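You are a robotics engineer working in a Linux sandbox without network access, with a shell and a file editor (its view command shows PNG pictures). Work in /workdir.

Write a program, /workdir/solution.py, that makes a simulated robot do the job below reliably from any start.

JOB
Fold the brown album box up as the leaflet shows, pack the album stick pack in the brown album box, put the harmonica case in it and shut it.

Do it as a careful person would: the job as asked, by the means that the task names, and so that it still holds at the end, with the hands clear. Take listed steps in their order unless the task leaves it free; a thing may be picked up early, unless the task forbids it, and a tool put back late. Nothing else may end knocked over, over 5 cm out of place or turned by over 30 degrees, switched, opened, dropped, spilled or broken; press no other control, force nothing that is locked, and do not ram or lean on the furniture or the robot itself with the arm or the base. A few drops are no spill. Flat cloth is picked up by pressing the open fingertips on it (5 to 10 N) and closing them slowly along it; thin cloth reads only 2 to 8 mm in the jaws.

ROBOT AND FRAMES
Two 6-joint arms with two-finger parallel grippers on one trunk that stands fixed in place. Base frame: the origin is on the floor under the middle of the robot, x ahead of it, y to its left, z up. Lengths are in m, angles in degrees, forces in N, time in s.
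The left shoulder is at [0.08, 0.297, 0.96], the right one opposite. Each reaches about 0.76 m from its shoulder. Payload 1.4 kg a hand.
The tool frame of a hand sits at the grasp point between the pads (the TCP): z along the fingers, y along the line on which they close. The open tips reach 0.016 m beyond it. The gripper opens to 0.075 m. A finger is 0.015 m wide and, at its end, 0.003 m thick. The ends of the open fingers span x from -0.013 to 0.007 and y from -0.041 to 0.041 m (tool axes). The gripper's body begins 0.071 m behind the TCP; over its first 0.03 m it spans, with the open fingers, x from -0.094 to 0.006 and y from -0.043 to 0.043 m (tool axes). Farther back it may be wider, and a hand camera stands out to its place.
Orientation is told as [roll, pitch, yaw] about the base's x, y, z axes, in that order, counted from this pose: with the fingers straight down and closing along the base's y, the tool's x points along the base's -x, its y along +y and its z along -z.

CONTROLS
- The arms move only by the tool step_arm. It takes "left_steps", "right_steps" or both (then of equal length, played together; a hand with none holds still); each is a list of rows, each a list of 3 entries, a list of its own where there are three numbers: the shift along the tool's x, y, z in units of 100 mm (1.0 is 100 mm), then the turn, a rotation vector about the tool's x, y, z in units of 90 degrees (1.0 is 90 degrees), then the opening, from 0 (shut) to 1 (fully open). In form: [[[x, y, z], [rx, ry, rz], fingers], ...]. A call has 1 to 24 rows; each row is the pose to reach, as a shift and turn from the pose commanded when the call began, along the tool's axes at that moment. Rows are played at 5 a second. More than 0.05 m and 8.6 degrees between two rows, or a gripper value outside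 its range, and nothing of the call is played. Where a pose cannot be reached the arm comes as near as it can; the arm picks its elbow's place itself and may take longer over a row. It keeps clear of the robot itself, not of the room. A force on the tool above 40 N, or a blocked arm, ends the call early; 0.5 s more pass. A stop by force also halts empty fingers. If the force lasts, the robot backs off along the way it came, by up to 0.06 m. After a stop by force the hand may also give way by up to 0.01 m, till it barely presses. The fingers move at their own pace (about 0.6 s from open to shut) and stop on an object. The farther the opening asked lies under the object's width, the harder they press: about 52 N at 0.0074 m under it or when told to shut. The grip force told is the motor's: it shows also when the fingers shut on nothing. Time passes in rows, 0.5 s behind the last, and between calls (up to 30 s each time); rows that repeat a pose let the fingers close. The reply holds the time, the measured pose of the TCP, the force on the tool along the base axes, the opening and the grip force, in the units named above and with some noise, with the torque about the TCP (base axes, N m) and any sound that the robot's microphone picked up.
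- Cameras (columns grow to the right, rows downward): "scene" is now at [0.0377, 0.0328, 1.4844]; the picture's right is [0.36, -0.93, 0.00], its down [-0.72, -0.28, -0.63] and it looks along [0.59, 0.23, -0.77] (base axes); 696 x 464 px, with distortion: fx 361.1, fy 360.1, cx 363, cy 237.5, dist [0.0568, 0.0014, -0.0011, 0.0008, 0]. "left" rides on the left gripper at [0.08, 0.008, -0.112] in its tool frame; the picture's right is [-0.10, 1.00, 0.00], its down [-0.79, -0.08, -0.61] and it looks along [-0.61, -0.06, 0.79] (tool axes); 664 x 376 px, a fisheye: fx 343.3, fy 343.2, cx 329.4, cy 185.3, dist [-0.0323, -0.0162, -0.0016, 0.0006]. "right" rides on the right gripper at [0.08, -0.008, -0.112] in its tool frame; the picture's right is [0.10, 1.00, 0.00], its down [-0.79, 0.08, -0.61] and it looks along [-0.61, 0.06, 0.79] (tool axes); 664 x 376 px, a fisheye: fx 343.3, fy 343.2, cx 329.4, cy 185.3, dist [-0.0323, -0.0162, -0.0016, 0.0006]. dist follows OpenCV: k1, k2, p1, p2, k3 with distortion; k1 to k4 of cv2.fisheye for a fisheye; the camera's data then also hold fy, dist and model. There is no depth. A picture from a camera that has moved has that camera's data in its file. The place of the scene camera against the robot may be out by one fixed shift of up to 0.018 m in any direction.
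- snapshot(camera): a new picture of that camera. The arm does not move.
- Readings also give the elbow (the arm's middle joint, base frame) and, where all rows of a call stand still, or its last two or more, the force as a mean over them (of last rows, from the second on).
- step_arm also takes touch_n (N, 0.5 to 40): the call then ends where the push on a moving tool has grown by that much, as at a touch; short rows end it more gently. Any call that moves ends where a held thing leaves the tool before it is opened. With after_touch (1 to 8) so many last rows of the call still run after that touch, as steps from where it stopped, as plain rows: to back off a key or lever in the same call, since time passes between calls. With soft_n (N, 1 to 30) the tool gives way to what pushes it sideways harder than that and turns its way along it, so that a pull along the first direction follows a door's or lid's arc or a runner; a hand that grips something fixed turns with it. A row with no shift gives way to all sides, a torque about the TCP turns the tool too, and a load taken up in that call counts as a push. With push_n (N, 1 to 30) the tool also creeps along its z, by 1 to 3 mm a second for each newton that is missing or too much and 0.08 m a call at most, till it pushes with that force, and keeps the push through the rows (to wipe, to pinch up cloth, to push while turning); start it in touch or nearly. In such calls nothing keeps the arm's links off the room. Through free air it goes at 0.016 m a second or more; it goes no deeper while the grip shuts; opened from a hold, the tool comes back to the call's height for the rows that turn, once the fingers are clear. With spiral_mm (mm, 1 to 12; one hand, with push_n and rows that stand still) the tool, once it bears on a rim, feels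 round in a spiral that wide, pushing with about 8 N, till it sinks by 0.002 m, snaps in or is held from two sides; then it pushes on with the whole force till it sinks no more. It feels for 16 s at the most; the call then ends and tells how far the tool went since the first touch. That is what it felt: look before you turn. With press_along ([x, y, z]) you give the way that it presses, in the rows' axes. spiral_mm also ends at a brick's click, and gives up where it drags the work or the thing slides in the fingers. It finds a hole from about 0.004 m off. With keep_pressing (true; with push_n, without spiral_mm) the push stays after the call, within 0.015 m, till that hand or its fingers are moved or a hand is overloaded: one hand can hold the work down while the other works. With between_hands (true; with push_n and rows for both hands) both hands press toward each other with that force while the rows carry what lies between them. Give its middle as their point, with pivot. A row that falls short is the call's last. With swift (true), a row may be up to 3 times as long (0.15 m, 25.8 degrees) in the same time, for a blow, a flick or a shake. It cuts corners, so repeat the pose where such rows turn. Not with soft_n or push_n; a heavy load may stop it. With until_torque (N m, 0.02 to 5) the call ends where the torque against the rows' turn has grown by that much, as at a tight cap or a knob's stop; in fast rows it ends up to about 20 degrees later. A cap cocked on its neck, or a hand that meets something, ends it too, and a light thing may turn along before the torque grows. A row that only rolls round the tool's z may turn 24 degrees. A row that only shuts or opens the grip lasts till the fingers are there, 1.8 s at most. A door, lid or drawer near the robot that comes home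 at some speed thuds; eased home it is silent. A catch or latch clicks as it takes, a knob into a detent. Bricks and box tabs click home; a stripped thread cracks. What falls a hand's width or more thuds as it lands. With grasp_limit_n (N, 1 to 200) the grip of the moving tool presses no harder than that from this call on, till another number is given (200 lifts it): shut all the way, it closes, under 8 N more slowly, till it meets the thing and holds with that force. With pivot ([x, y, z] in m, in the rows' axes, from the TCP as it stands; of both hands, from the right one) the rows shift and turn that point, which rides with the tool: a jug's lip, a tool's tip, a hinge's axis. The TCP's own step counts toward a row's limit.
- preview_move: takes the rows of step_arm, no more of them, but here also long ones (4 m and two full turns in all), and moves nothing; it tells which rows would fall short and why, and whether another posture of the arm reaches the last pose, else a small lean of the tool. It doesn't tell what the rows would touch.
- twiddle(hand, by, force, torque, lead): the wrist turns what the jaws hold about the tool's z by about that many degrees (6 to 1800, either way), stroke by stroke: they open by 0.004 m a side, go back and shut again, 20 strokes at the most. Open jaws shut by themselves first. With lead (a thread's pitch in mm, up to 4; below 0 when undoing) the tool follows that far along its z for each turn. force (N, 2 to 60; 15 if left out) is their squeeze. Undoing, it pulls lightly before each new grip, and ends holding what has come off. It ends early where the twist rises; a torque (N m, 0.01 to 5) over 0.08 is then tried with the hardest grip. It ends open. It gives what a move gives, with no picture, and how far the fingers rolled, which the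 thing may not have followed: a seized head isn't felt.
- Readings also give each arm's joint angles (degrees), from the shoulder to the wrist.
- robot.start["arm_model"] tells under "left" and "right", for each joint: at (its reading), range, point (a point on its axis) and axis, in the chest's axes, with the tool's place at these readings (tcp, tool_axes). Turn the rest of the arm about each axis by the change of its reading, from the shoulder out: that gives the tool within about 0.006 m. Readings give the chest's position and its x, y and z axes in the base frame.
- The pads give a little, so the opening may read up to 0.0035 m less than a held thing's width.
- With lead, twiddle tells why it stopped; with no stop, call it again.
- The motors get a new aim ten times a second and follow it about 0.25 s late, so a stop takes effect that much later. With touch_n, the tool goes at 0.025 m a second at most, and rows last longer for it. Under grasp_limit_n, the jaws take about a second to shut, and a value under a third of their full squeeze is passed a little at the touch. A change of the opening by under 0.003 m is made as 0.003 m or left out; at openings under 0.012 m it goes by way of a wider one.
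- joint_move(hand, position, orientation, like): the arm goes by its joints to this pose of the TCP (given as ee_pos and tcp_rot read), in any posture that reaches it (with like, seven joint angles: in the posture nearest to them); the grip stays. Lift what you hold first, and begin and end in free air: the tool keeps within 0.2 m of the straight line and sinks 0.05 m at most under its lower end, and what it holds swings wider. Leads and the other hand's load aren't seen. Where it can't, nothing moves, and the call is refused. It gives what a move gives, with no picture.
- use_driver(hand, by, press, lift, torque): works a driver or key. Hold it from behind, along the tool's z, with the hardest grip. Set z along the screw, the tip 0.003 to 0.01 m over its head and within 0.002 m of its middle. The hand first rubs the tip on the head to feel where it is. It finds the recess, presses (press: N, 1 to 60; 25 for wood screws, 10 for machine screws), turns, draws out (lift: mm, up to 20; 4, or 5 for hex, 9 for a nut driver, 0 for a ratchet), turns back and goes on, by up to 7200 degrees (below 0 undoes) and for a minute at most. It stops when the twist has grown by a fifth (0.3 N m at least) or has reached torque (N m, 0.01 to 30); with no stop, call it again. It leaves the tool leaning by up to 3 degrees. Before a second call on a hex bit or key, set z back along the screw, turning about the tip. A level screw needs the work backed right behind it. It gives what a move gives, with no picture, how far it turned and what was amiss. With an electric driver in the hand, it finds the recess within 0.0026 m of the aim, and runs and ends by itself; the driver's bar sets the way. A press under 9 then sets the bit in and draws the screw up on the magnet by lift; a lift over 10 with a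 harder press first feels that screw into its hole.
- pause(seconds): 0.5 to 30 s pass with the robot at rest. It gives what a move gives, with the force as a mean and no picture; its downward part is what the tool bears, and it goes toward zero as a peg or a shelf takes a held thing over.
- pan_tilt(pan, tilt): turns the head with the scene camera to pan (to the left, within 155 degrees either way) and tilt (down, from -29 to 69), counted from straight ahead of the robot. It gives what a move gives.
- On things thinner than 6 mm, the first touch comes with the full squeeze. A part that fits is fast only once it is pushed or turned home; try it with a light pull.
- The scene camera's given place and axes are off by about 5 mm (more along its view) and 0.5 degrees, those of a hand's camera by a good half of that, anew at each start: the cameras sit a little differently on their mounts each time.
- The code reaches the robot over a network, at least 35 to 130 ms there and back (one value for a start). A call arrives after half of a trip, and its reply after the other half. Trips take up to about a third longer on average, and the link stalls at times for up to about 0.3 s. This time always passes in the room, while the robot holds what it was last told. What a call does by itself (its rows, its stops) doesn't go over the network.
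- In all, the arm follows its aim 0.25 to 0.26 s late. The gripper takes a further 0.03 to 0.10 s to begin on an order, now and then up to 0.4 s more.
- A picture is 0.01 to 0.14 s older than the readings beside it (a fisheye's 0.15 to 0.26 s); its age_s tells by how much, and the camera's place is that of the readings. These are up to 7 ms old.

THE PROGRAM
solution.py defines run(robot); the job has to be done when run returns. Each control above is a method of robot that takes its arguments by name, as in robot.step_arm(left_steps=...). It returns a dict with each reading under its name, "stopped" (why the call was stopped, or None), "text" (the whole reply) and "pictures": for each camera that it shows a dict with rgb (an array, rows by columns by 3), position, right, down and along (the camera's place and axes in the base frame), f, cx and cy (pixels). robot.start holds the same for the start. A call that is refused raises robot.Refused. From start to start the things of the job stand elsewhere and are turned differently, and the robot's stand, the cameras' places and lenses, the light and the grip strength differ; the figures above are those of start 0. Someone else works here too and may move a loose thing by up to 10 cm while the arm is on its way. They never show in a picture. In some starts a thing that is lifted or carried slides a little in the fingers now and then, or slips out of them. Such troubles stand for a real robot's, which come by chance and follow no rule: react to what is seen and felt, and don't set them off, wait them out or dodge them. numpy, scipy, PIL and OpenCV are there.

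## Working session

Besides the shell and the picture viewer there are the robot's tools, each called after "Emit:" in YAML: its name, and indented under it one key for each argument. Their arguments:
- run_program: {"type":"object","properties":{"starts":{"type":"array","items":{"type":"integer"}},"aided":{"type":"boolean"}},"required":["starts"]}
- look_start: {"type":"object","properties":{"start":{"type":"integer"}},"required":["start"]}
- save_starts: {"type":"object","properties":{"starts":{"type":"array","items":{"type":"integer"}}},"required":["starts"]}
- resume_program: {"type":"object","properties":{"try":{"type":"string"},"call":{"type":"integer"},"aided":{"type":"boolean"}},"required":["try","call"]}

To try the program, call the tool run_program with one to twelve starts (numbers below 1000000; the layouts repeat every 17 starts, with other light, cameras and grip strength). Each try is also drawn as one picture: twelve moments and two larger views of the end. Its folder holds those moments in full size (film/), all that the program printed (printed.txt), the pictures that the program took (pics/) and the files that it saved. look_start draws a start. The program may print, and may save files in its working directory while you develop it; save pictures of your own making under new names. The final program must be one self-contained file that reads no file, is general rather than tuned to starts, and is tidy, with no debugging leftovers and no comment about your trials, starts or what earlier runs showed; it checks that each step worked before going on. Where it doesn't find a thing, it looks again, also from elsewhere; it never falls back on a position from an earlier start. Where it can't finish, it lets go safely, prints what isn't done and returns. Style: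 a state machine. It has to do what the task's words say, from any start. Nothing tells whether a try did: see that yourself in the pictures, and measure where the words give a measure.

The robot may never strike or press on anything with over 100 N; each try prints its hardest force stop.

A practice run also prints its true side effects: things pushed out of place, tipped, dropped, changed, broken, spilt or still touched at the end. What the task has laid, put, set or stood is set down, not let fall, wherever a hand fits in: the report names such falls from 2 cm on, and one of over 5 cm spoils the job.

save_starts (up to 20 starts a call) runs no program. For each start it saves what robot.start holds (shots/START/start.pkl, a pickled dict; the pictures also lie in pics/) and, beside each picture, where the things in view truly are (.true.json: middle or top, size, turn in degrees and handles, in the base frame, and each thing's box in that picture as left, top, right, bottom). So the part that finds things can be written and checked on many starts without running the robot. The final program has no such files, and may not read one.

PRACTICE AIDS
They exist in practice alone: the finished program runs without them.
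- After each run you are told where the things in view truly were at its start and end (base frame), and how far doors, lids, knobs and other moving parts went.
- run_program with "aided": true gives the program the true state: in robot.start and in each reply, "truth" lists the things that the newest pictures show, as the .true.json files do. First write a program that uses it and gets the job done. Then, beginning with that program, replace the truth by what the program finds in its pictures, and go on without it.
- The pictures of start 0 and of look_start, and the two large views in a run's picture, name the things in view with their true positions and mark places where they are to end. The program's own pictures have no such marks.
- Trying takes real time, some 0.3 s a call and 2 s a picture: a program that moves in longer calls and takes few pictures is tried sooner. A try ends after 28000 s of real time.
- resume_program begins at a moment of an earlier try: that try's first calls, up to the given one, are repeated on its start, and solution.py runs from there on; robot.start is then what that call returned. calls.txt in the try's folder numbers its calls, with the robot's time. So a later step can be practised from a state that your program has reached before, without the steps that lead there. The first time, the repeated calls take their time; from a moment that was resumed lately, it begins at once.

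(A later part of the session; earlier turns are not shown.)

```bash
cd /workdir/dev; python3 - <<'E'
s=open('f1.py').read()
a=s.index('def iron('); e=s.index('class Ear')
s=s[:a]+'''def iron(arm, grip, angle, top, goal):
    depth, last = stand(arm, grip, angle)
    foot = np.array([-depth - 3, 1.5])
    if depth * cos(top) < grip.length:
        goal = min(goal, 88 + top + np.arcsin(depth * cos(top) / grip.length) / RAD)
    way = [grip.heel(depth, -2.3, WIDE, press=PRESS), grip.heel(depth, -2.3, depth + grip.edge(angle)[0] + 3, press=PRESS)]
    for a in np.append(np.arange(angle, goal - 2, 4), goal):
        tilt = np.clip(max((a - angle) * 0.4, (a - 65) * 0.65) - 1, 0, top)
        x, z = grip.edge(a) - foot
        span = x * cos(tilt) + z * sin(tilt)
        if a > 90 + tilt:
            x, z = grip.edge(a) * (1 - 9 / grip.length) - foot
            tilt = min(tilt, np.arctan2(z, x) / RAD)
            span = ((depth + 3) * sin(a) + 1.5 * cos(a) + 1.5) / sin(a - tilt)
        way.append(grip.heel(depth, tilt, span - 3, press=PRESS, squeeze=1))
    arm.glide(*way[:2], start=last, grasp_limit_n=8); rep('  stand')
    for k in range(2, len(way), 8):
        arm.glide(*way[k:k + 8], start=way[k - 1]); rep('  iron %.0f w %.0f' % (angle + 4 * (min(k + 8, len(way)) - 3), way[min(k + 7, len(way) - 1)].width * 1e3))
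    arm.rig.call('pause', seconds=6); rep('  kept d %.0f goal %.0f' % (depth, goal))
    away = [grip.heel(depth, tilt, span - 3 + (WIDE - span + 3) * k / 4, press=10) for k in range(1, 5)]
    arm.glide(*away, grip.heel(depth, 0, WIDE, press=2), grip.heel(depth, 0, WIDE, 60), start=way[-1], grasp_limit_n=200)


'''+s[e:]
a=s.index('def scoop2(')
s=s[:a]+'''def scoop2(arm, grip, angle, first, top):
    """Gets the outer finger under the raised edge, closes on the panel and turns it up."""
    height = (grip.origin[2] - TABLE) * 1000 - 1.5
    bite = min((grip.length + 4) * sin(angle - first), (height + grip.edge(angle)[1] - 0.5) / cos(first))

    def pose(a, tilt, spare=0, up=0, **loads):
        sunk = np.clip(grip.edge(a)[1] - grip.edge(angle)[1], 0, height) - np.interp(a, (65, 100), (0, height + 5))
        lean = np.array([-sin(tilt), cos(tilt)])
        gap = (bite * cos(a - tilt) + 3) / sin(a - tilt)
        return grip.toe(grip.edge(a) - (0, sunk) + lean * (up - bite) + (spare, 0), tilt, gap + spare, **loads)

    arm.glide(pose(angle, first, 8, 40), pose(angle, first, 8, 8))
    arm.glide(pose(angle, first, 8), speed=0.03); rep('  down')
    last = pose(angle, first, 0)
    arm.glide(last, speed=0.02, grasp_limit_n=200); rep('  touch')
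    for part in np.split(np.linspace(angle, 90 + top, 25)[1:], 4):
        way = [pose(a, max(first, a - 90), squeeze=3) for a in part]
        arm.glide(*way, start=last, speed=0.03); last = way[-1]; rep('  scooped %.0f' % part[-1])
    rest = 0.52 * (90 + top)
    back = [pose(a, max(first, a - 90), squeeze=3).but(at=last.at) for a in (90 + top,)]
    r = grip.length - bite
    back = [grip.pose((-r * sin(t), r * cos(t) + 5), 0, t, 3, squeeze=3) for t in (top / 2, 0, first / 2)]
    arm.glide(*back, grip.toe((grip.edge(rest)[0] + 8, 28), first / 2, 45), grip.toe((grip.edge(rest)[0] + 12, 62), 0, 55), start=last, speed=0.04)
'''
s=s.replace("PRESS = 15","PRESS = 17")
open('f1.py','w').write(s)
s=open('f1t.py').read()
s=s.replace("iron(arm, g, angle, 28, goal)","iron(arm, g, angle, 32, goal)").replace("(0, 28)))","(0, 32)))")
open('f1t.py','w').write(s)
E
./mk.sh xp.py f1.py f1t.py st.py r2.py
```

```text
(no output)
```

Emit:
resume_program:
  try: "037_start13"
  call: 337
  aided: true

```text
start 13: the program ran to its end; ended at 740 s after 89 calls; force stops 0; side effects: none; picture: runs/039_start13/film.png
truly, at the start (base frame, m): brown album box middle [0.414, 0.234, 0.741], turned 37.0 degrees; album stick pack middle [0.547, 0.004, 0.749], turned 61.0 degrees; brown album box inside top [0.413, 0.235, 0.743], turned 37.0 degrees; harmonica case middle [0.652, 0.072, 0.751], turned -22.0 degrees; brown album box back wall middle [0.35, 0.318, 0.741], turned to -0.0 degrees (shut 90.0, open 0.0); brown album box left back ear middle [0.254, 0.244, 0.741], turned to 0.0 degrees (shut 90.0, open 0.0); brown album box left side middle [0.318, 0.16, 0.741], turned to 0.0 degrees (shut 90.0, open 0.0); brown album box lid middle [0.289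, 0.399, 0.741], turned to 0.0 degrees (shut 90.0, open 0.0); brown album box left lid wing middle [0.199, 0.334, 0.741], turned to 0.0 degrees (shut 90.0, open 0.0); brown album box right back ear middle [0.446, 0.391, 0.741], turned to 0.0 degrees (shut 90.0, open 0.0); brown album box right side middle [0.511, 0.307, 0.741], turned to 0.0 degrees (shut 90.0, open 0.0); brown album box right lid wing middle [0.375, 0.468, 0.741], turned to 0.0 degrees (shut 90.0, open 0.0); brown album box front wall middle [0.479, 0.149, 0.741], turned to -0.0 degrees (shut 90.0, open 0.0); brown album box left front ear middle [0.383, 0.075, 0.741], turned to -0.0 degrees (shut 90.0, open 0.0); brown album box lid flap middle [0.23, 0.475, 0.741], turned to 0.0 degrees (shut 90.0, open 0.0); brown album box wall top middle [0.496, 0.127, 0.741], turned to -0.0 degrees (shut 90.0, open 0.0)
truly, at the end (base frame, m): brown album box middle [0.489, 0.052, 0.741], turned 14.0 degrees; album stick pack middle [0.447, 0.04, 0.752], turned 106.0 degrees; brown album box inside top [0.489, 0.054, 0.743], turned 14.0 degrees; harmonica case middle [0.523, 0.057, 0.754], turned -77.0 degrees; brown album box lid flap middle [0.421, 0.326, 0.766], turned to 91.7 degrees (shut 90.0, open 0.0); brown album box left lid wing middle [0.35, 0.234, 0.764], turned to 94.4 degrees (shut 90.0, open 0.0); album box leaflet middle [0.585, 0.468, 0.873], turned -50.0 degrees; teal band t-shirt middle [0.112, 0.846, 0.776], its own corners (two of the hem, then the upper outer ends) [[0.053, 0.899, 0.745], [0.109, 0.853, 0.745], [0.077, 0.741, 0.745], [0.127, 0.939, 0.745]], the middle of its top edge [0.155, 0.77, 0.749], 21% lying open; shirt basket middle [0.103, 0.841, 0.785], turned -135.0 degrees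; brown album box lid middle [0.439, 0.253, 0.745], turned to -0.8 degrees (shut 90.0, open 0.0)
truly, parts that move: brown album box back wall turns from 90 (shut) to 0 (open) degrees: -0 at the start, -0 to 8.5 on the way, 1.9 at the end; brown album box left back ear turns from 90 (shut) to 0 (open) degrees: 0 at the start, 0 to 89.3 on the way, 89.2 at the end; brown album box left side turns from 90 (shut) to 0 (open) degrees: 0 at the start, 0 to 90.7 on the way, 90.6 at the end; brown album box lid turns from 90 (shut) to 0 (open) degrees: 0 at the start, -4 to 1.4 on the way, -0.8 at the end; brown album box left lid wing turns from 90 (shut) to 0 (open) degrees: 0 at the start, 0 to 159.9 on the way, 94.4 at the end; brown album box right back ear turns from 90 (shut) to 0 (open) degrees: 0 at the start, 0 to 89.3 on the way, 89.2 at the end; brown album box right side turns from 90 (shut) to 0 (open) degrees: 0 at the start, 0 to 89.9 on the way, 89.7 at the end; brown album box right lid wing turns from 90 (shut) to 0 (open) degrees: 0 at the start, 0 to 165.9 on the way, 97.9 at the end
```

```bash
/workdir/dev/lg
```

```text
wing R room 10 -1
342   down B[-11.   3.] A[ 44. -18.] th -21 w 59 g 0 wR=1 box(468,65,24,z0,t0)
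343   touch B[-10.   0.] A[ 37. -18.] th -21 w 51 g 0 wR=1 box(468,65,24,z0,t0)
345   scooped 28 B[10. -6.] A[ 23. -11.] th -23 w 14 g 9 wR=26 box(463,60,25,z0,t0)
347   scooped 55 B[6. 5.] A[11.  3.] th -23 w 5 g 9 wR=53 box(463,59,25,z0,t0)
348   scooped 83 B[-4. 18.] A[-2. 17.] th -9 w 2 g 44 wR=78 box(463,60,25,z4,t2)
349   scooped 110 B[-16.  24.] A[-14.  25.] th 18 w 2 g 44 wR=104 box(463,62,25,z7,t4)
  -> back=7 inner=94 beL=89 sL=90 flap=1 beR=89 wR=51 sR=90 top=86 box(461,64,25,z0,t0)
haul 15.0 0 0
hauled [485.  50.  12.] back=7 front=89 inner=94 beL=89 sL=91 flap=1 beR=89 wR=51 sR=90 top=86 box(484,54,14,z0,t0)
wing L room 27 -1
364   down B[4. 4.] A[ 46. -12.] th -21 w 45 g 0 box(484,54,14,z0,t0)
365   touch B[3. 1.] A[ 38. -12.] th -22 w 37 g 0 box(485,54,14,z0,t0)
366   scooped 28 B[20.  1.] A[32. -4.] th -22 w 13 g 16 wL=18 box(487,54,13,z3,t1)
368   scooped 55 B[11. 16.] A[13. 16.] th -23 w 2 g 60 wL=65 box(487,54,14,z0,t0)
369   scooped 83 B[ 2. 26.] A[ 4. 26.] th -8 w 2 g 60 wL=78 box(488,54,14,z4,t2)
370   scooped 110 B[-13.  32.] A[-11.  32.] th 19 w 2 g 60 wL=104 box(488,54,14,z7,t4)
  -> back=7 inner=94 beL=89 wL=52 sL=91 lid=-1 flap=1 beR=89 wR=51 sR=90 top=86 box(489,55,13,z0,t0)
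flap room 40 1
377   down B[-10.   1.] A[ 47. -16.] th -16 w 60 g 0 flap=1 box(489,55,13,z0,t0)
378   touch B[-11.  -1.] A[ 39. -15.] th -15 w 52 g 0 flap=1 box(489,55,13,z0,t0)
380   scooped 32 B[11. -7.] A[ 27. -12.] th -16 w 17 g 7 flap=29 box(491,48,13,z0,t0)
381   scooped 58 B[10.  4.] A[16.  2.] th -17 w 6 g 5 flap=60 box(491,51,13,z0,t0)
382   scooped 84 B[ 3. 21.] A[ 5. 20.] th -6 w 2 g 60 flap=79 box(491,54,13,z0,t0)
383   scooped 110 B[-10.  29.] A[-9. 30.] th 20 w 2 g 60 flap=102 box(491,54,13,z1,t0)
  -> back=7 inner=94 beL=89 wL=52 sL=91 flap=50 beR=89 wR=51 sR=90 top=86 box(491,53,13,z0,t0)
CHECKPOINT scooped 385 back=7 inner=94 beL=89 wL=52 sL=91 flap=50 beR=89 wR=51 sR=90 top=86 box(491,53,13,z0,t0)
wing L room 17 -1
391   stand B[-36.  -2.] A[32. -4.] th -2 w 68 g 0 wL=52 box(491,53,13,z1,t0)
392   iron 80 w 53 B[-35.  -1.] A[14.  8.] th 10 w 50 g 0 wL=82 box(491,53,13,z1,t0)
393   iron 112 w 39 B[-34.  -0.] A[-1. 19.] th 30 w 38 g 0 wL=112 box(491,53,13,z1,t0)
394   iron 144 w 23 B[-32.   0.] A[-13.  12.] th 33 w 22 g 1 wL=141 box(491,53,13,z1,t0)
395   iron 168 w 9 B[-29.   1.] A[-20.   7.] th 34 w 12 g 8 wL=160 box(491,53,13,z1,t0)
396   kept d 38 goal 168 B[-29.   1.] A[-20.   7.] th 34 w 12 g 7 wL=160 box(491,53,13,z1,t0)
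  -> back=2 inner=94 beL=89 wL=94 sL=91 flap=50 beR=89 wR=51 sR=90 top=86 box(491,53,13,z0,t0)
wing R room 30 1
404   stand B[-45.  -1.] A[29. -5.] th -3 w 74 g 0 wR=51 box(491,53,13,z0,t0)
405   iron 79 w 60 B[-41.  -1.] A[16. 10.] th 11 w 58 g 0 wR=79 box(491,53,13,z1,t0)
406   iron 111 w 45 B[-42.  -1.] A[-4. 20.] th 29 w 43 g 0 wR=112 box(491,53,13,z0,t0)
407   iron 143 w 28 B[-40.  -0.] A[-17.  15.] th 33 w 28 g 0 wR=139 box(491,53,13,z0,t0)
408   iron 167 w 14 B[-40.  -1.] A[-28.   4.] th 24 w 14 g 0 wR=166 box(490,52,14,z1,t0)
409   kept d 45 goal 168 B[-40.  -1.] A[-27.   4.] th 24 w 14 g 0 wR=166 box(490,52,14,z1,t0)
  -> back=2 inner=94 beL=89 wL=94 sL=91 flap=50 beR=89 wR=98 sR=90 top=86 box(489,51,14,z0,t0)
CHECKPOINT wings 411 back=2 inner=94 beL=89 wL=94 sL=91 flap=50 beR=89 wR=98 sR=90 top=86 box(489,51,14,z0,t0)
flap room 31 1
417   stand B[-38.  -2.] A[31. -5.] th -2 w 69 g 0 flap=50 box(489,51,14,z0,t0)
418   iron 78 w 55 B[-36.  -1.] A[16.  8.] th 10 w 53 g 0 flap=78 box(489,52,14,z0,t0)
419   iron 110 w 40 B[-36.  -0.] A[-0. 19.] th 28 w 41 g 0 flap=108 box(489,52,14,z0,t0)
420   iron 142 w 24 B[-34.   0.] A[-13.  14.] th 32 w 25 g 0 flap=137 box(489,52,14,z0,t0)
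421   iron 154 w 18 B[-33.   0.] A[-19.   9.] th 32 w 16 g 0 flap=156 box(489,52,14,z0,t0)
422   kept d 38 goal 155 B[-33.   0.] A[-19.   9.] th 32 w 16 g 0 flap=156 box(489,52,14,z0,t0)
  -> back=2 inner=94 beL=89 wL=94 sL=91 lid=-1 flap=92 beR=89 wR=98 sR=90 top=86 box(489,52,14,z0,t0)
CHECKPOINT flap 424 back=2 inner=94 beL=89 wL=94 sL=91 lid=-1 flap=92 beR=89 wR=98 sR=90 top=86 box(489,52,14,z0,t0)
wL=94 lid=-1 flap=92 box(489,52,14,z0,t0)
```

```bash
cd /workdir/dev; ls -la . src; wc -l src/*.py *.py; cat mk.sh; cat src/10_geom.py src/20_card.py
```

```text
.:
total 268
drwxr-xr-x 4 agent agent  4096 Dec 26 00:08 .
drwxr-xr-x 7 agent agent  4096 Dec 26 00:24 ..
-rw-r--r-- 1 agent agent  2631 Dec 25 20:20 base0.py
-rw-r--r-- 1 agent agent  6432 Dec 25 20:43 base1.py
-rw-r--r-- 1 agent agent   984 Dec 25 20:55 cal1.py
-rw-r--r-- 1 agent agent  2711 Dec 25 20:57 cal2.py
-rw-r--r-- 1 agent agent  2526 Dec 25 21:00 cal3.py
-rw-r--r-- 1 agent agent  2483 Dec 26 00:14 dbg.py
-rw-r--r-- 1 agent agent  2012 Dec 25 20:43 e1.py
-rw-r--r-- 1 agent agent  2169 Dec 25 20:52 e2.py
-rw-r--r-- 1 agent agent  4760 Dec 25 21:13 e3.py
-rw-r--r-- 1 agent agent  4833 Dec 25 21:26 e4.py
-rw-r--r-- 1 agent agent   498 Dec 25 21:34 e5.py
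-rw-r--r-- 1 agent agent  2231 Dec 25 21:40 e6.py
-rw-r--r-- 1 agent agent   203 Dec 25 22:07 embed.py
-rw-r--r-- 1 agent agent 15230 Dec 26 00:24 f1.py
-rw-r--r-- 1 agent agent  9708 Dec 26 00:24 f1t.py
-rw-r--r-- 1 agent agent  2522 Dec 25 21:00 fing.py
-rw-r--r-- 1 agent agent  1098 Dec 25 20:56 geo.py
-rw-r--r-- 1 agent agent  1577 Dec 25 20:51 lay.py
-rwxr-xr-x 1 agent agent   110 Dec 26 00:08 lg
-rw-r--r-- 1 agent agent 35987 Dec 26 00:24 lib.py
-rw-r--r-- 1 agent agent   823 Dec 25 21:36 maps.py
-rwxr-xr-x 1 agent agent   234 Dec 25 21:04 mk.sh
-rw-r--r-- 1 agent agent  3664 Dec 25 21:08 mock.py
-rw-r--r-- 1 agent agent  1178 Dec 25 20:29 mont.py
-rw-r--r-- 1 agent agent  1348 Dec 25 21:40 pinch.py
-rw-r--r-- 1 agent agent   425 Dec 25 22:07 r1.py
-rw-r--r-- 1 agent agent   563 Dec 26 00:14 r2.py
drwxr-xr-x 2 agent agent  4096 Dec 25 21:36 scans
drwxr-xr-x 2 agent agent  4096 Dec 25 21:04 src
-rw-r--r-- 1 agent agent 58419 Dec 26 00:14 st.py
-rw-r--r-- 1 agent agent  1487 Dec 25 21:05 t.py
-rw-r--r-- 1 agent agent  1820 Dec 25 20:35 tools.py
-rw-r--r-- 1 agent agent  8015 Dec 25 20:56 vis.py
-rw-r--r-- 1 agent agent  2798 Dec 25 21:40 xp.py

src:
total 48
drwxr-xr-x 2 agent agent  4096 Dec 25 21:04 .
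drwxr-xr-x 4 agent agent  4096 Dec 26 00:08 ..
-rw-r--r-- 1 agent agent  5829 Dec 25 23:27 10_geom.py
-rw-r--r-- 1 agent agent  6143 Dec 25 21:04 20_card.py
-rw-r--r-- 1 agent agent 13591 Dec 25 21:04 30_est.py
-rw-r--r-- 1 agent agent  7941 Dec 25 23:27 40_arm.py
   149 src/10_geom.py
   116 src/20_card.py
   264 src/30_est.py
   171 src/40_arm.py
    51 base0.py
   115 base1.py
    17 cal1.py
    36 cal2.py
    36 cal3.py
    32 dbg.py
    32 e1.py
    28 e2.py
    51 e3.py
    51 e4.py
     7 e5.py
    21 e6.py
     3 embed.py
   279 f1.py
   103 f1t.py
    44 fing.py
    16 geo.py
    22 lay.py
   732 lib.py
    12 maps.py
    46 mock.py
    21 mont.py
    17 pinch.py
     8 r1.py
    13 r2.py
     1 st.py
    22 t.py
    34 tools.py
   114 vis.py
    41 xp.py
  2705 total
#!/bin/bash
# mk.sh [extra files]: library + dbg + extras -> solution.py and dev/lib.py
cd /workdir/dev; cat src/[1-7]*.py dbg.py > lib.py; cat lib.py "$@" > ../solution.py; python3 -m py_compile ../solution.py; rm -rf ../__pycache__
import re

import cv2
import numpy as np
from scipy import ndimage

# Lengths in the base frame are metres, those on the card are millimetres, angles are degrees.
TABLE = 0.74
EX, EY, EZ = np.eye(3)
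RAD = np.pi / 180


# ---------------------------------------------------------------- rotations and cameras

def unit(v):
    v = np.asarray(v, float)
    return v / (np.linalg.norm(v, axis=-1, keepdims=True) + 1e-12)


def rot(vector):
    """Rotation matrix of a rotation vector in degrees."""
    return cv2.Rodrigues(np.asarray(vector, float) * RAD)[0]


def rotvec(R):
    """Rotation vector, in degrees, of a rotation matrix."""
    v = np.array([R[2, 1] - R[1, 2], R[0, 2] - R[2, 0], R[1, 0] - R[0, 1]]) / 2
    sine, cosine = np.linalg.norm(v), (np.trace(R) - 1) / 2
    if cosine < -0.99:
        return cv2.Rodrigues(R)[0].ravel() / RAD
    return v * (np.arctan2(sine, cosine) / (sine + 1e-12) / RAD)


def sin(a):
    return np.sin(a * RAD)


def cos(a):
    return np.cos(a * RAD)


def wrap(a, period=360):
    return (a + period / 2) % period - period / 2


DOWN = np.diag([-1.0, 1.0, -1.0])


def from_rpy(rpy):
    return rot(EZ * rpy[2]) @ rot(EY * rpy[1]) @ rot(EX * rpy[0]) @ DOWN


def to_rpy(R):
    M = R @ DOWN
    return np.array([np.arctan2(M[2, 1], M[2, 2]), -np.arcsin(M[2, 0]), np.arctan2(M[1, 0], M[0, 0])]) / RAD


class Camera:
    """A lens at a place; the rows of `axes` are the picture's right, down and along."""

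    def __init__(self, picture, place, axes, lens=(0, 0, 0)):
        self.place, self.axes = place, axes
        self.size = picture["rgb"].shape[1::-1]
        self.focal = np.array([picture["f"], picture["fy"]]) * (1 + lens[0] / 100)
        self.middle = np.array([picture["cx"] + lens[1], picture["cy"] + lens[2]])
        self.dist = np.array(picture["dist"], float)
        self.fisheye = picture["model"] == "fisheye"

    def project(self, points):
        q = (points - self.place) @ self.axes.T
        d = self.dist
        if self.fisheye:
            r = np.hypot(q[..., 0], q[..., 1]) + 1e-12
            t = np.arctan2(r, q[..., 2])
            s = np.minimum(t * t, 2.5)
            flat = q[..., :2] * (t * (1 + s * (d[0] + s * (d[1] + s * (d[2] + s * d[3])))) / r)[..., None]
        else:
            depth = np.maximum(q[..., 2], 1e-3)
            x, y = np.clip(q[..., 0] / depth, -3, 3), np.clip(q[..., 1] / depth, -3, 3)
            s = x * x + y * y
            k = 1 + s * (d[0] + s * (d[1] + s * d[4]))
            flat = np.stack([x * k + 2 * d[2] * x * y + d[3] * (s + 2 * x * x),
                             y * k + d[2] * (s + 2 * y * y) + 2 * d[3] * x * y], -1)
        return flat * self.focal + self.middle

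    def inside(self, pixels, border=4):
        return ((pixels > border) & (pixels < np.array(self.size) - 1 - border)).all(-1)


def sample(image, pixels):
    return ndimage.map_coordinates(image, [pixels[..., 1], pixels[..., 0]], order=1, mode="nearest")


# ---------------------------------------------------------------- the arms' geometry

ROOT = {"left": np.array([0.06, 0.3, 0.96]), "right": np.array([0.06, -0.3, 0.96])}
UPPER, FORE, FORE_BEND = 0.264, np.hypot(0.245, 0.06), np.arctan2(0.06, 0.245) / RAD
JOINT_LOW = np.array([-148, -88, 2, -88, 2, -118.0])
JOINT_HIGH = np.array([148, 118, 175, 88, 178, 118.0])
STIFFNESS = np.array([80, 80, 80, 10, 10, 10.0]) * RAD      # N m a degree
TIP_Z, TIP_THICK, FULL_OPEN = 0.016, 0.003, 0.075
TIP = np.array([0, 0, TIP_Z])
ROLL_TO_TOOL = np.array([[0, 0, 1], [0, 1, 0], [-1, 0, 0.0]])


def forward(hand, q):
    """Place and axes of the tool, and a point on and the direction of each joint's axis."""
    points, axes = np.empty((6, 3)), np.empty((6, 3))
    p, R = ROOT[hand], np.eye(3)
    links = ((0, 0, 0), (0.02, 0, 0), (0, 0, UPPER), (0.245, 0, 0.06), (0.074, 0, 0), (0, 0, 0))
    turns = ((EZ, q[0]), (EY, q[1]), (EY, q[2] - 90), (EY, q[3]), (-EZ, q[4] - 90), (EX, q[5]))
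    for i, (link, (axis, angle)) in enumerate(zip(links, turns)):
        p = p + R @ link
        R = R @ rot(axis * angle)
        points[i], axes[i] = p, R @ axis
    return p + R @ (0.1663, 0, -0.044), R @ ROLL_TO_TOOL, points, axes


def inverse(hand, p, R):
    """Joint angles for a tool pose, and by how many mm the arm is short of being stretched out."""
    along = R[:, 2]
    wrist = p - 0.1663 * along - 0.044 * R[:, 0] - ROOT[hand]
    q1 = np.arctan2(wrist[1], wrist[0])
    out, side = np.array([np.cos(q1), np.sin(q1), 0]), np.array([-np.sin(q1), np.cos(q1), 0])
    dip = np.arctan2(-along[2], along @ out)
    u, w = wrist @ out - 0.074 * np.cos(dip) - 0.02, wrist[2] + 0.074 * np.sin(dip)
    span = np.hypot(u, w)
    bend = np.arccos(np.clip((span ** 2 - UPPER ** 2 - FORE ** 2) / (2 * UPPER * FORE), -1, 1))
    q2 = (np.arctan2(u, w) - np.arctan2(FORE * np.sin(bend), UPPER + FORE * np.cos(bend))) / RAD
    q3 = bend / RAD + FORE_BEND
    x0 = -np.sin(dip) * out - np.cos(dip) * EZ
    roll = np.arctan2(R[:, 1] @ -x0, R[:, 0] @ x0) / RAD
    q = [q1 / RAD, q2, q3, dip / RAD - (q2 + q3 - 90), 90 - np.arcsin(np.clip(along @ side, -1, 1)) / RAD, roll]
    return np.array(q), (UPPER + FORE - span) * 1000


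def joint_room(hand, p, R):
    """How far a pose is from the arm's limits (degrees or mm, whichever is less)."""
    q, slack = inverse(hand, p, R)
    return min((q - JOINT_LOW).min(), (JOINT_HIGH - q).min(), slack)


def gravity_torque(hand, q):
    p, R, points, axes = forward(hand, q)
    middles = np.array([(points[1] + points[2]) / 2, (points[2] + points[3]) / 2, points[4],
                        points[5] + axes[5] * 0.04, p + R @ (-0.04, 0, -0.1)])
    masses = np.triu(np.tile([1.2, 1.0, 0.45, 0.4, 0.7], (6, 1)), -1)
    arms = masses @ middles - masses.sum(1)[:, None] * points
    return 9.81 * (arms[:, 0] * axes[:, 1] - arms[:, 1] * axes[:, 0])


# ---------------------------------------------------------------- the card

THICK = 3.0
HALF_X, HALF_Y, WALL = 96.6, 81.7, 49.0
SIDES = (("L", -1), ("R", 1))


def cut_pattern():
    """Each panel's parent, a point of its crease, its way out from there and its outline, flat, in mm."""
    def band(x0, y0, x1, y1):
        return [(-x0, y0), (x0, y0), (x1, y1), (-x1, y1)]

    panels = {
        "base": (None, None, None, band(HALF_X, -HALF_Y, HALF_X, HALF_Y)),
        "front": ("base", (0, -HALF_Y), (0, -1), band(98, -HALF_Y, 98, -132)),
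        "top": ("front", (0, -130.6), (0, -1), band(95, -130.6, 95, -137.1)),
        "inner": ("top", (0, -137.1), (0, -1), band(93.9, -137.1, 91.5, -186.1)),
        "back": ("base", (0, HALF_Y), (0, 1), band(HALF_X, HALF_Y, HALF_X, 131.8)),
        "lid": ("back", (0, 130.6), (0, 1), band(93.8, 130.6, 93.8, 285)),
        "flap": ("lid", (0, 283.7), (0, 1), band(88.7, 283.7, 76.5, 327)),
    }
    halves = {
        "tab": ("inner", (0, -186.1), (0, -1), [(37, -186.1), (72, -186.1), (72, -189), (37, -189)]),
        "side": ("base", (HALF_X, 0), (1, 0), [(HALF_X, -78.3), (145.8, -78.3), (145.8, 78.3), (HALF_X, 78.3)]),
        "front ear": ("side", (121, -78.3), (0, -1),
                      [(99, -78.3), (144.2, -78.3), (144.2, -118.5), (134, -139.2), (99, -139.2)]),
        "back ear": ("side", (121, 78.3), (0, 1), [(99, 78.3), (144.2, 78.3), (144.2, 115), (134.4, 135), (99, 135)]),
        "wing": ("lid", (92, 207), (1, 0), [(92, 136.3), (102, 139.4), (111.6, 146.3), (122.8, 160.6),
                                            (134.2, 182), (134.2, 262), (92, 278.9)]),
    }
    for tag, s in SIDES:
        for name, (parent, crease, out, outline) in halves.items():
            panels[f"{name} {tag}"] = (f"side {tag}" if parent == "side" else parent, (s * crease[0], crease[1]),
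                                       (s * out[0], out[1]), [(s * x, y) for x, y in outline])
    return panels


PANELS = cut_pattern()
NAMES = list(PANELS)
CREASES = [name for name in NAMES[1:] if not name.startswith("tab")]


class Card:
    """The blank as hinged slabs, with sample points along their edges."""

    def __init__(self, step=4.0):
        self.planes, rows = [], []
        for i, name in enumerate(NAMES):
            outline = np.array(PANELS[name][3], float)
            planes = [(0, 0, 1, THICK), (0, 0, -1, 0)]
            for a, b in zip(outline, np.roll(outline, -1, 0)):
                t = unit(b - a)
                m = np.array([t[1], -t[0]])
                m *= np.sign(m @ (a - outline.mean(0)))
                planes.append((*m, 0, m @ a))
                count = max(1, int(np.linalg.norm(b - a) / step))
                for k in range(count):
                    p = a + (b - a) * (k + 0.5) / count
                    rows += [(i, *p, z, *t, 0, *m, 0, 0, 0, up) for z, up in ((0, -1), (THICK, 1))]
            self.planes.append(np.array(planes, float))
        rows = np.array(rows)
        self.panel = rows[:, 0].astype(int)
        self.point, self.tangent, self.outward, self.normal = np.split(rows[:, 1:], 4, axis=1)
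        self.point = self.point / 1000

    @staticmethod
    def frames(pose, angles):
        """Rotation and offset of each panel, from the flat pattern into the base frame."""
        placed = {"base": (rot(EZ * pose[2]), np.array([pose[0] / 1000, pose[1] / 1000, TABLE]))}
        for name in NAMES[1:]:
            parent, crease, out, _ = PANELS[name]
            R, o = placed[parent]
            turn = rot(np.array([out[1], -out[0], 0]) * angles.get(name, 0.0))
            h = np.array([*crease, THICK / 2]) / 1000
            placed[name] = (R @ turn, o + R @ (h - turn @ h))
        return np.array([placed[n][0] for n in NAMES]), np.array([placed[n][1] for n in NAMES])

    def points(self, frames, which):
        i = self.panel[which]
        return np.einsum("nij,nj->ni", frames[0][i], self.point[which]) + frames[1][i]

    def cast(self, frames, origin, rays):
        """The panel that each ray meets first (-1 for none) and how far away."""
        nearest, who = np.full(len(rays), 9.0), np.full(len(rays), -1)
        for i, planes in enumerate(self.planes):
            slope = rays @ frames[0][i] @ planes[:, :3].T
            gap = planes[:, 3] / 1000 - planes[:, :3] @ ((origin - frames[1][i]) @ frames[0][i])
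            t = gap / np.where(abs(slope) < 1e-9, 1e-9, slope)
            enter, leave = np.where(slope < 0, t, -9).max(1), np.where(slope >= 0, t, 9).min(1)
            hit = (enter < leave) & (enter > 0) & (enter < nearest)
            nearest[hit], who[hit] = enter[hit], i
        return who, nearest

    def contours(self, frames, camera, among=None):
        """Visible contour samples: their numbers, pixels, outward normals and whether no card lies beyond."""
        which = np.arange(len(self.panel)) if among is None else np.flatnonzero(among)
        R, world = frames[0][self.panel[which]], self.points(frames, which)
        t, m, n = (np.einsum("nij,nj->ni", R, v[which]) for v in (self.tangent, self.outward, self.normal))
        view, pixels = world - camera.place, camera.project(world)
        keep = (((view * m).sum(1) < 0) != ((view * n).sum(1) < 0)) & camera.inside(pixels)
        keep &= view @ camera.axes[2] > 0.03
        which, world, view, pixels, t, away = (a[keep] for a in (which, world, view, pixels, t, m + n))
        out = unit(np.cross(t, view))
        out *= np.sign((out * away).sum(1))[:, None]
        far = np.linalg.norm(view, axis=1)
        probes = np.vstack([view - out * 0.0004, view + out * 0.0012, view + out * far[:, None] * 0.012])
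        who, depth = (a.reshape(3, -1) for a in self.cast(frames, camera.place, unit(probes)))
        normals = unit((camera.project(world + t * 0.001) - pixels)[:, ::-1] * (1, -1))
        normals *= np.sign((normals * (camera.project(world + out * 0.001) - pixels)).sum(1))[:, None]
        keep = (who[0] == self.panel[which]) & (abs(depth[0] - far) < 0.012) & (depth[1:] > far + 0.008).all(0)
        return which[keep], pixels[keep], normals[keep], (who[1:] < 0).all(0)[keep]


CARD = Card()
```

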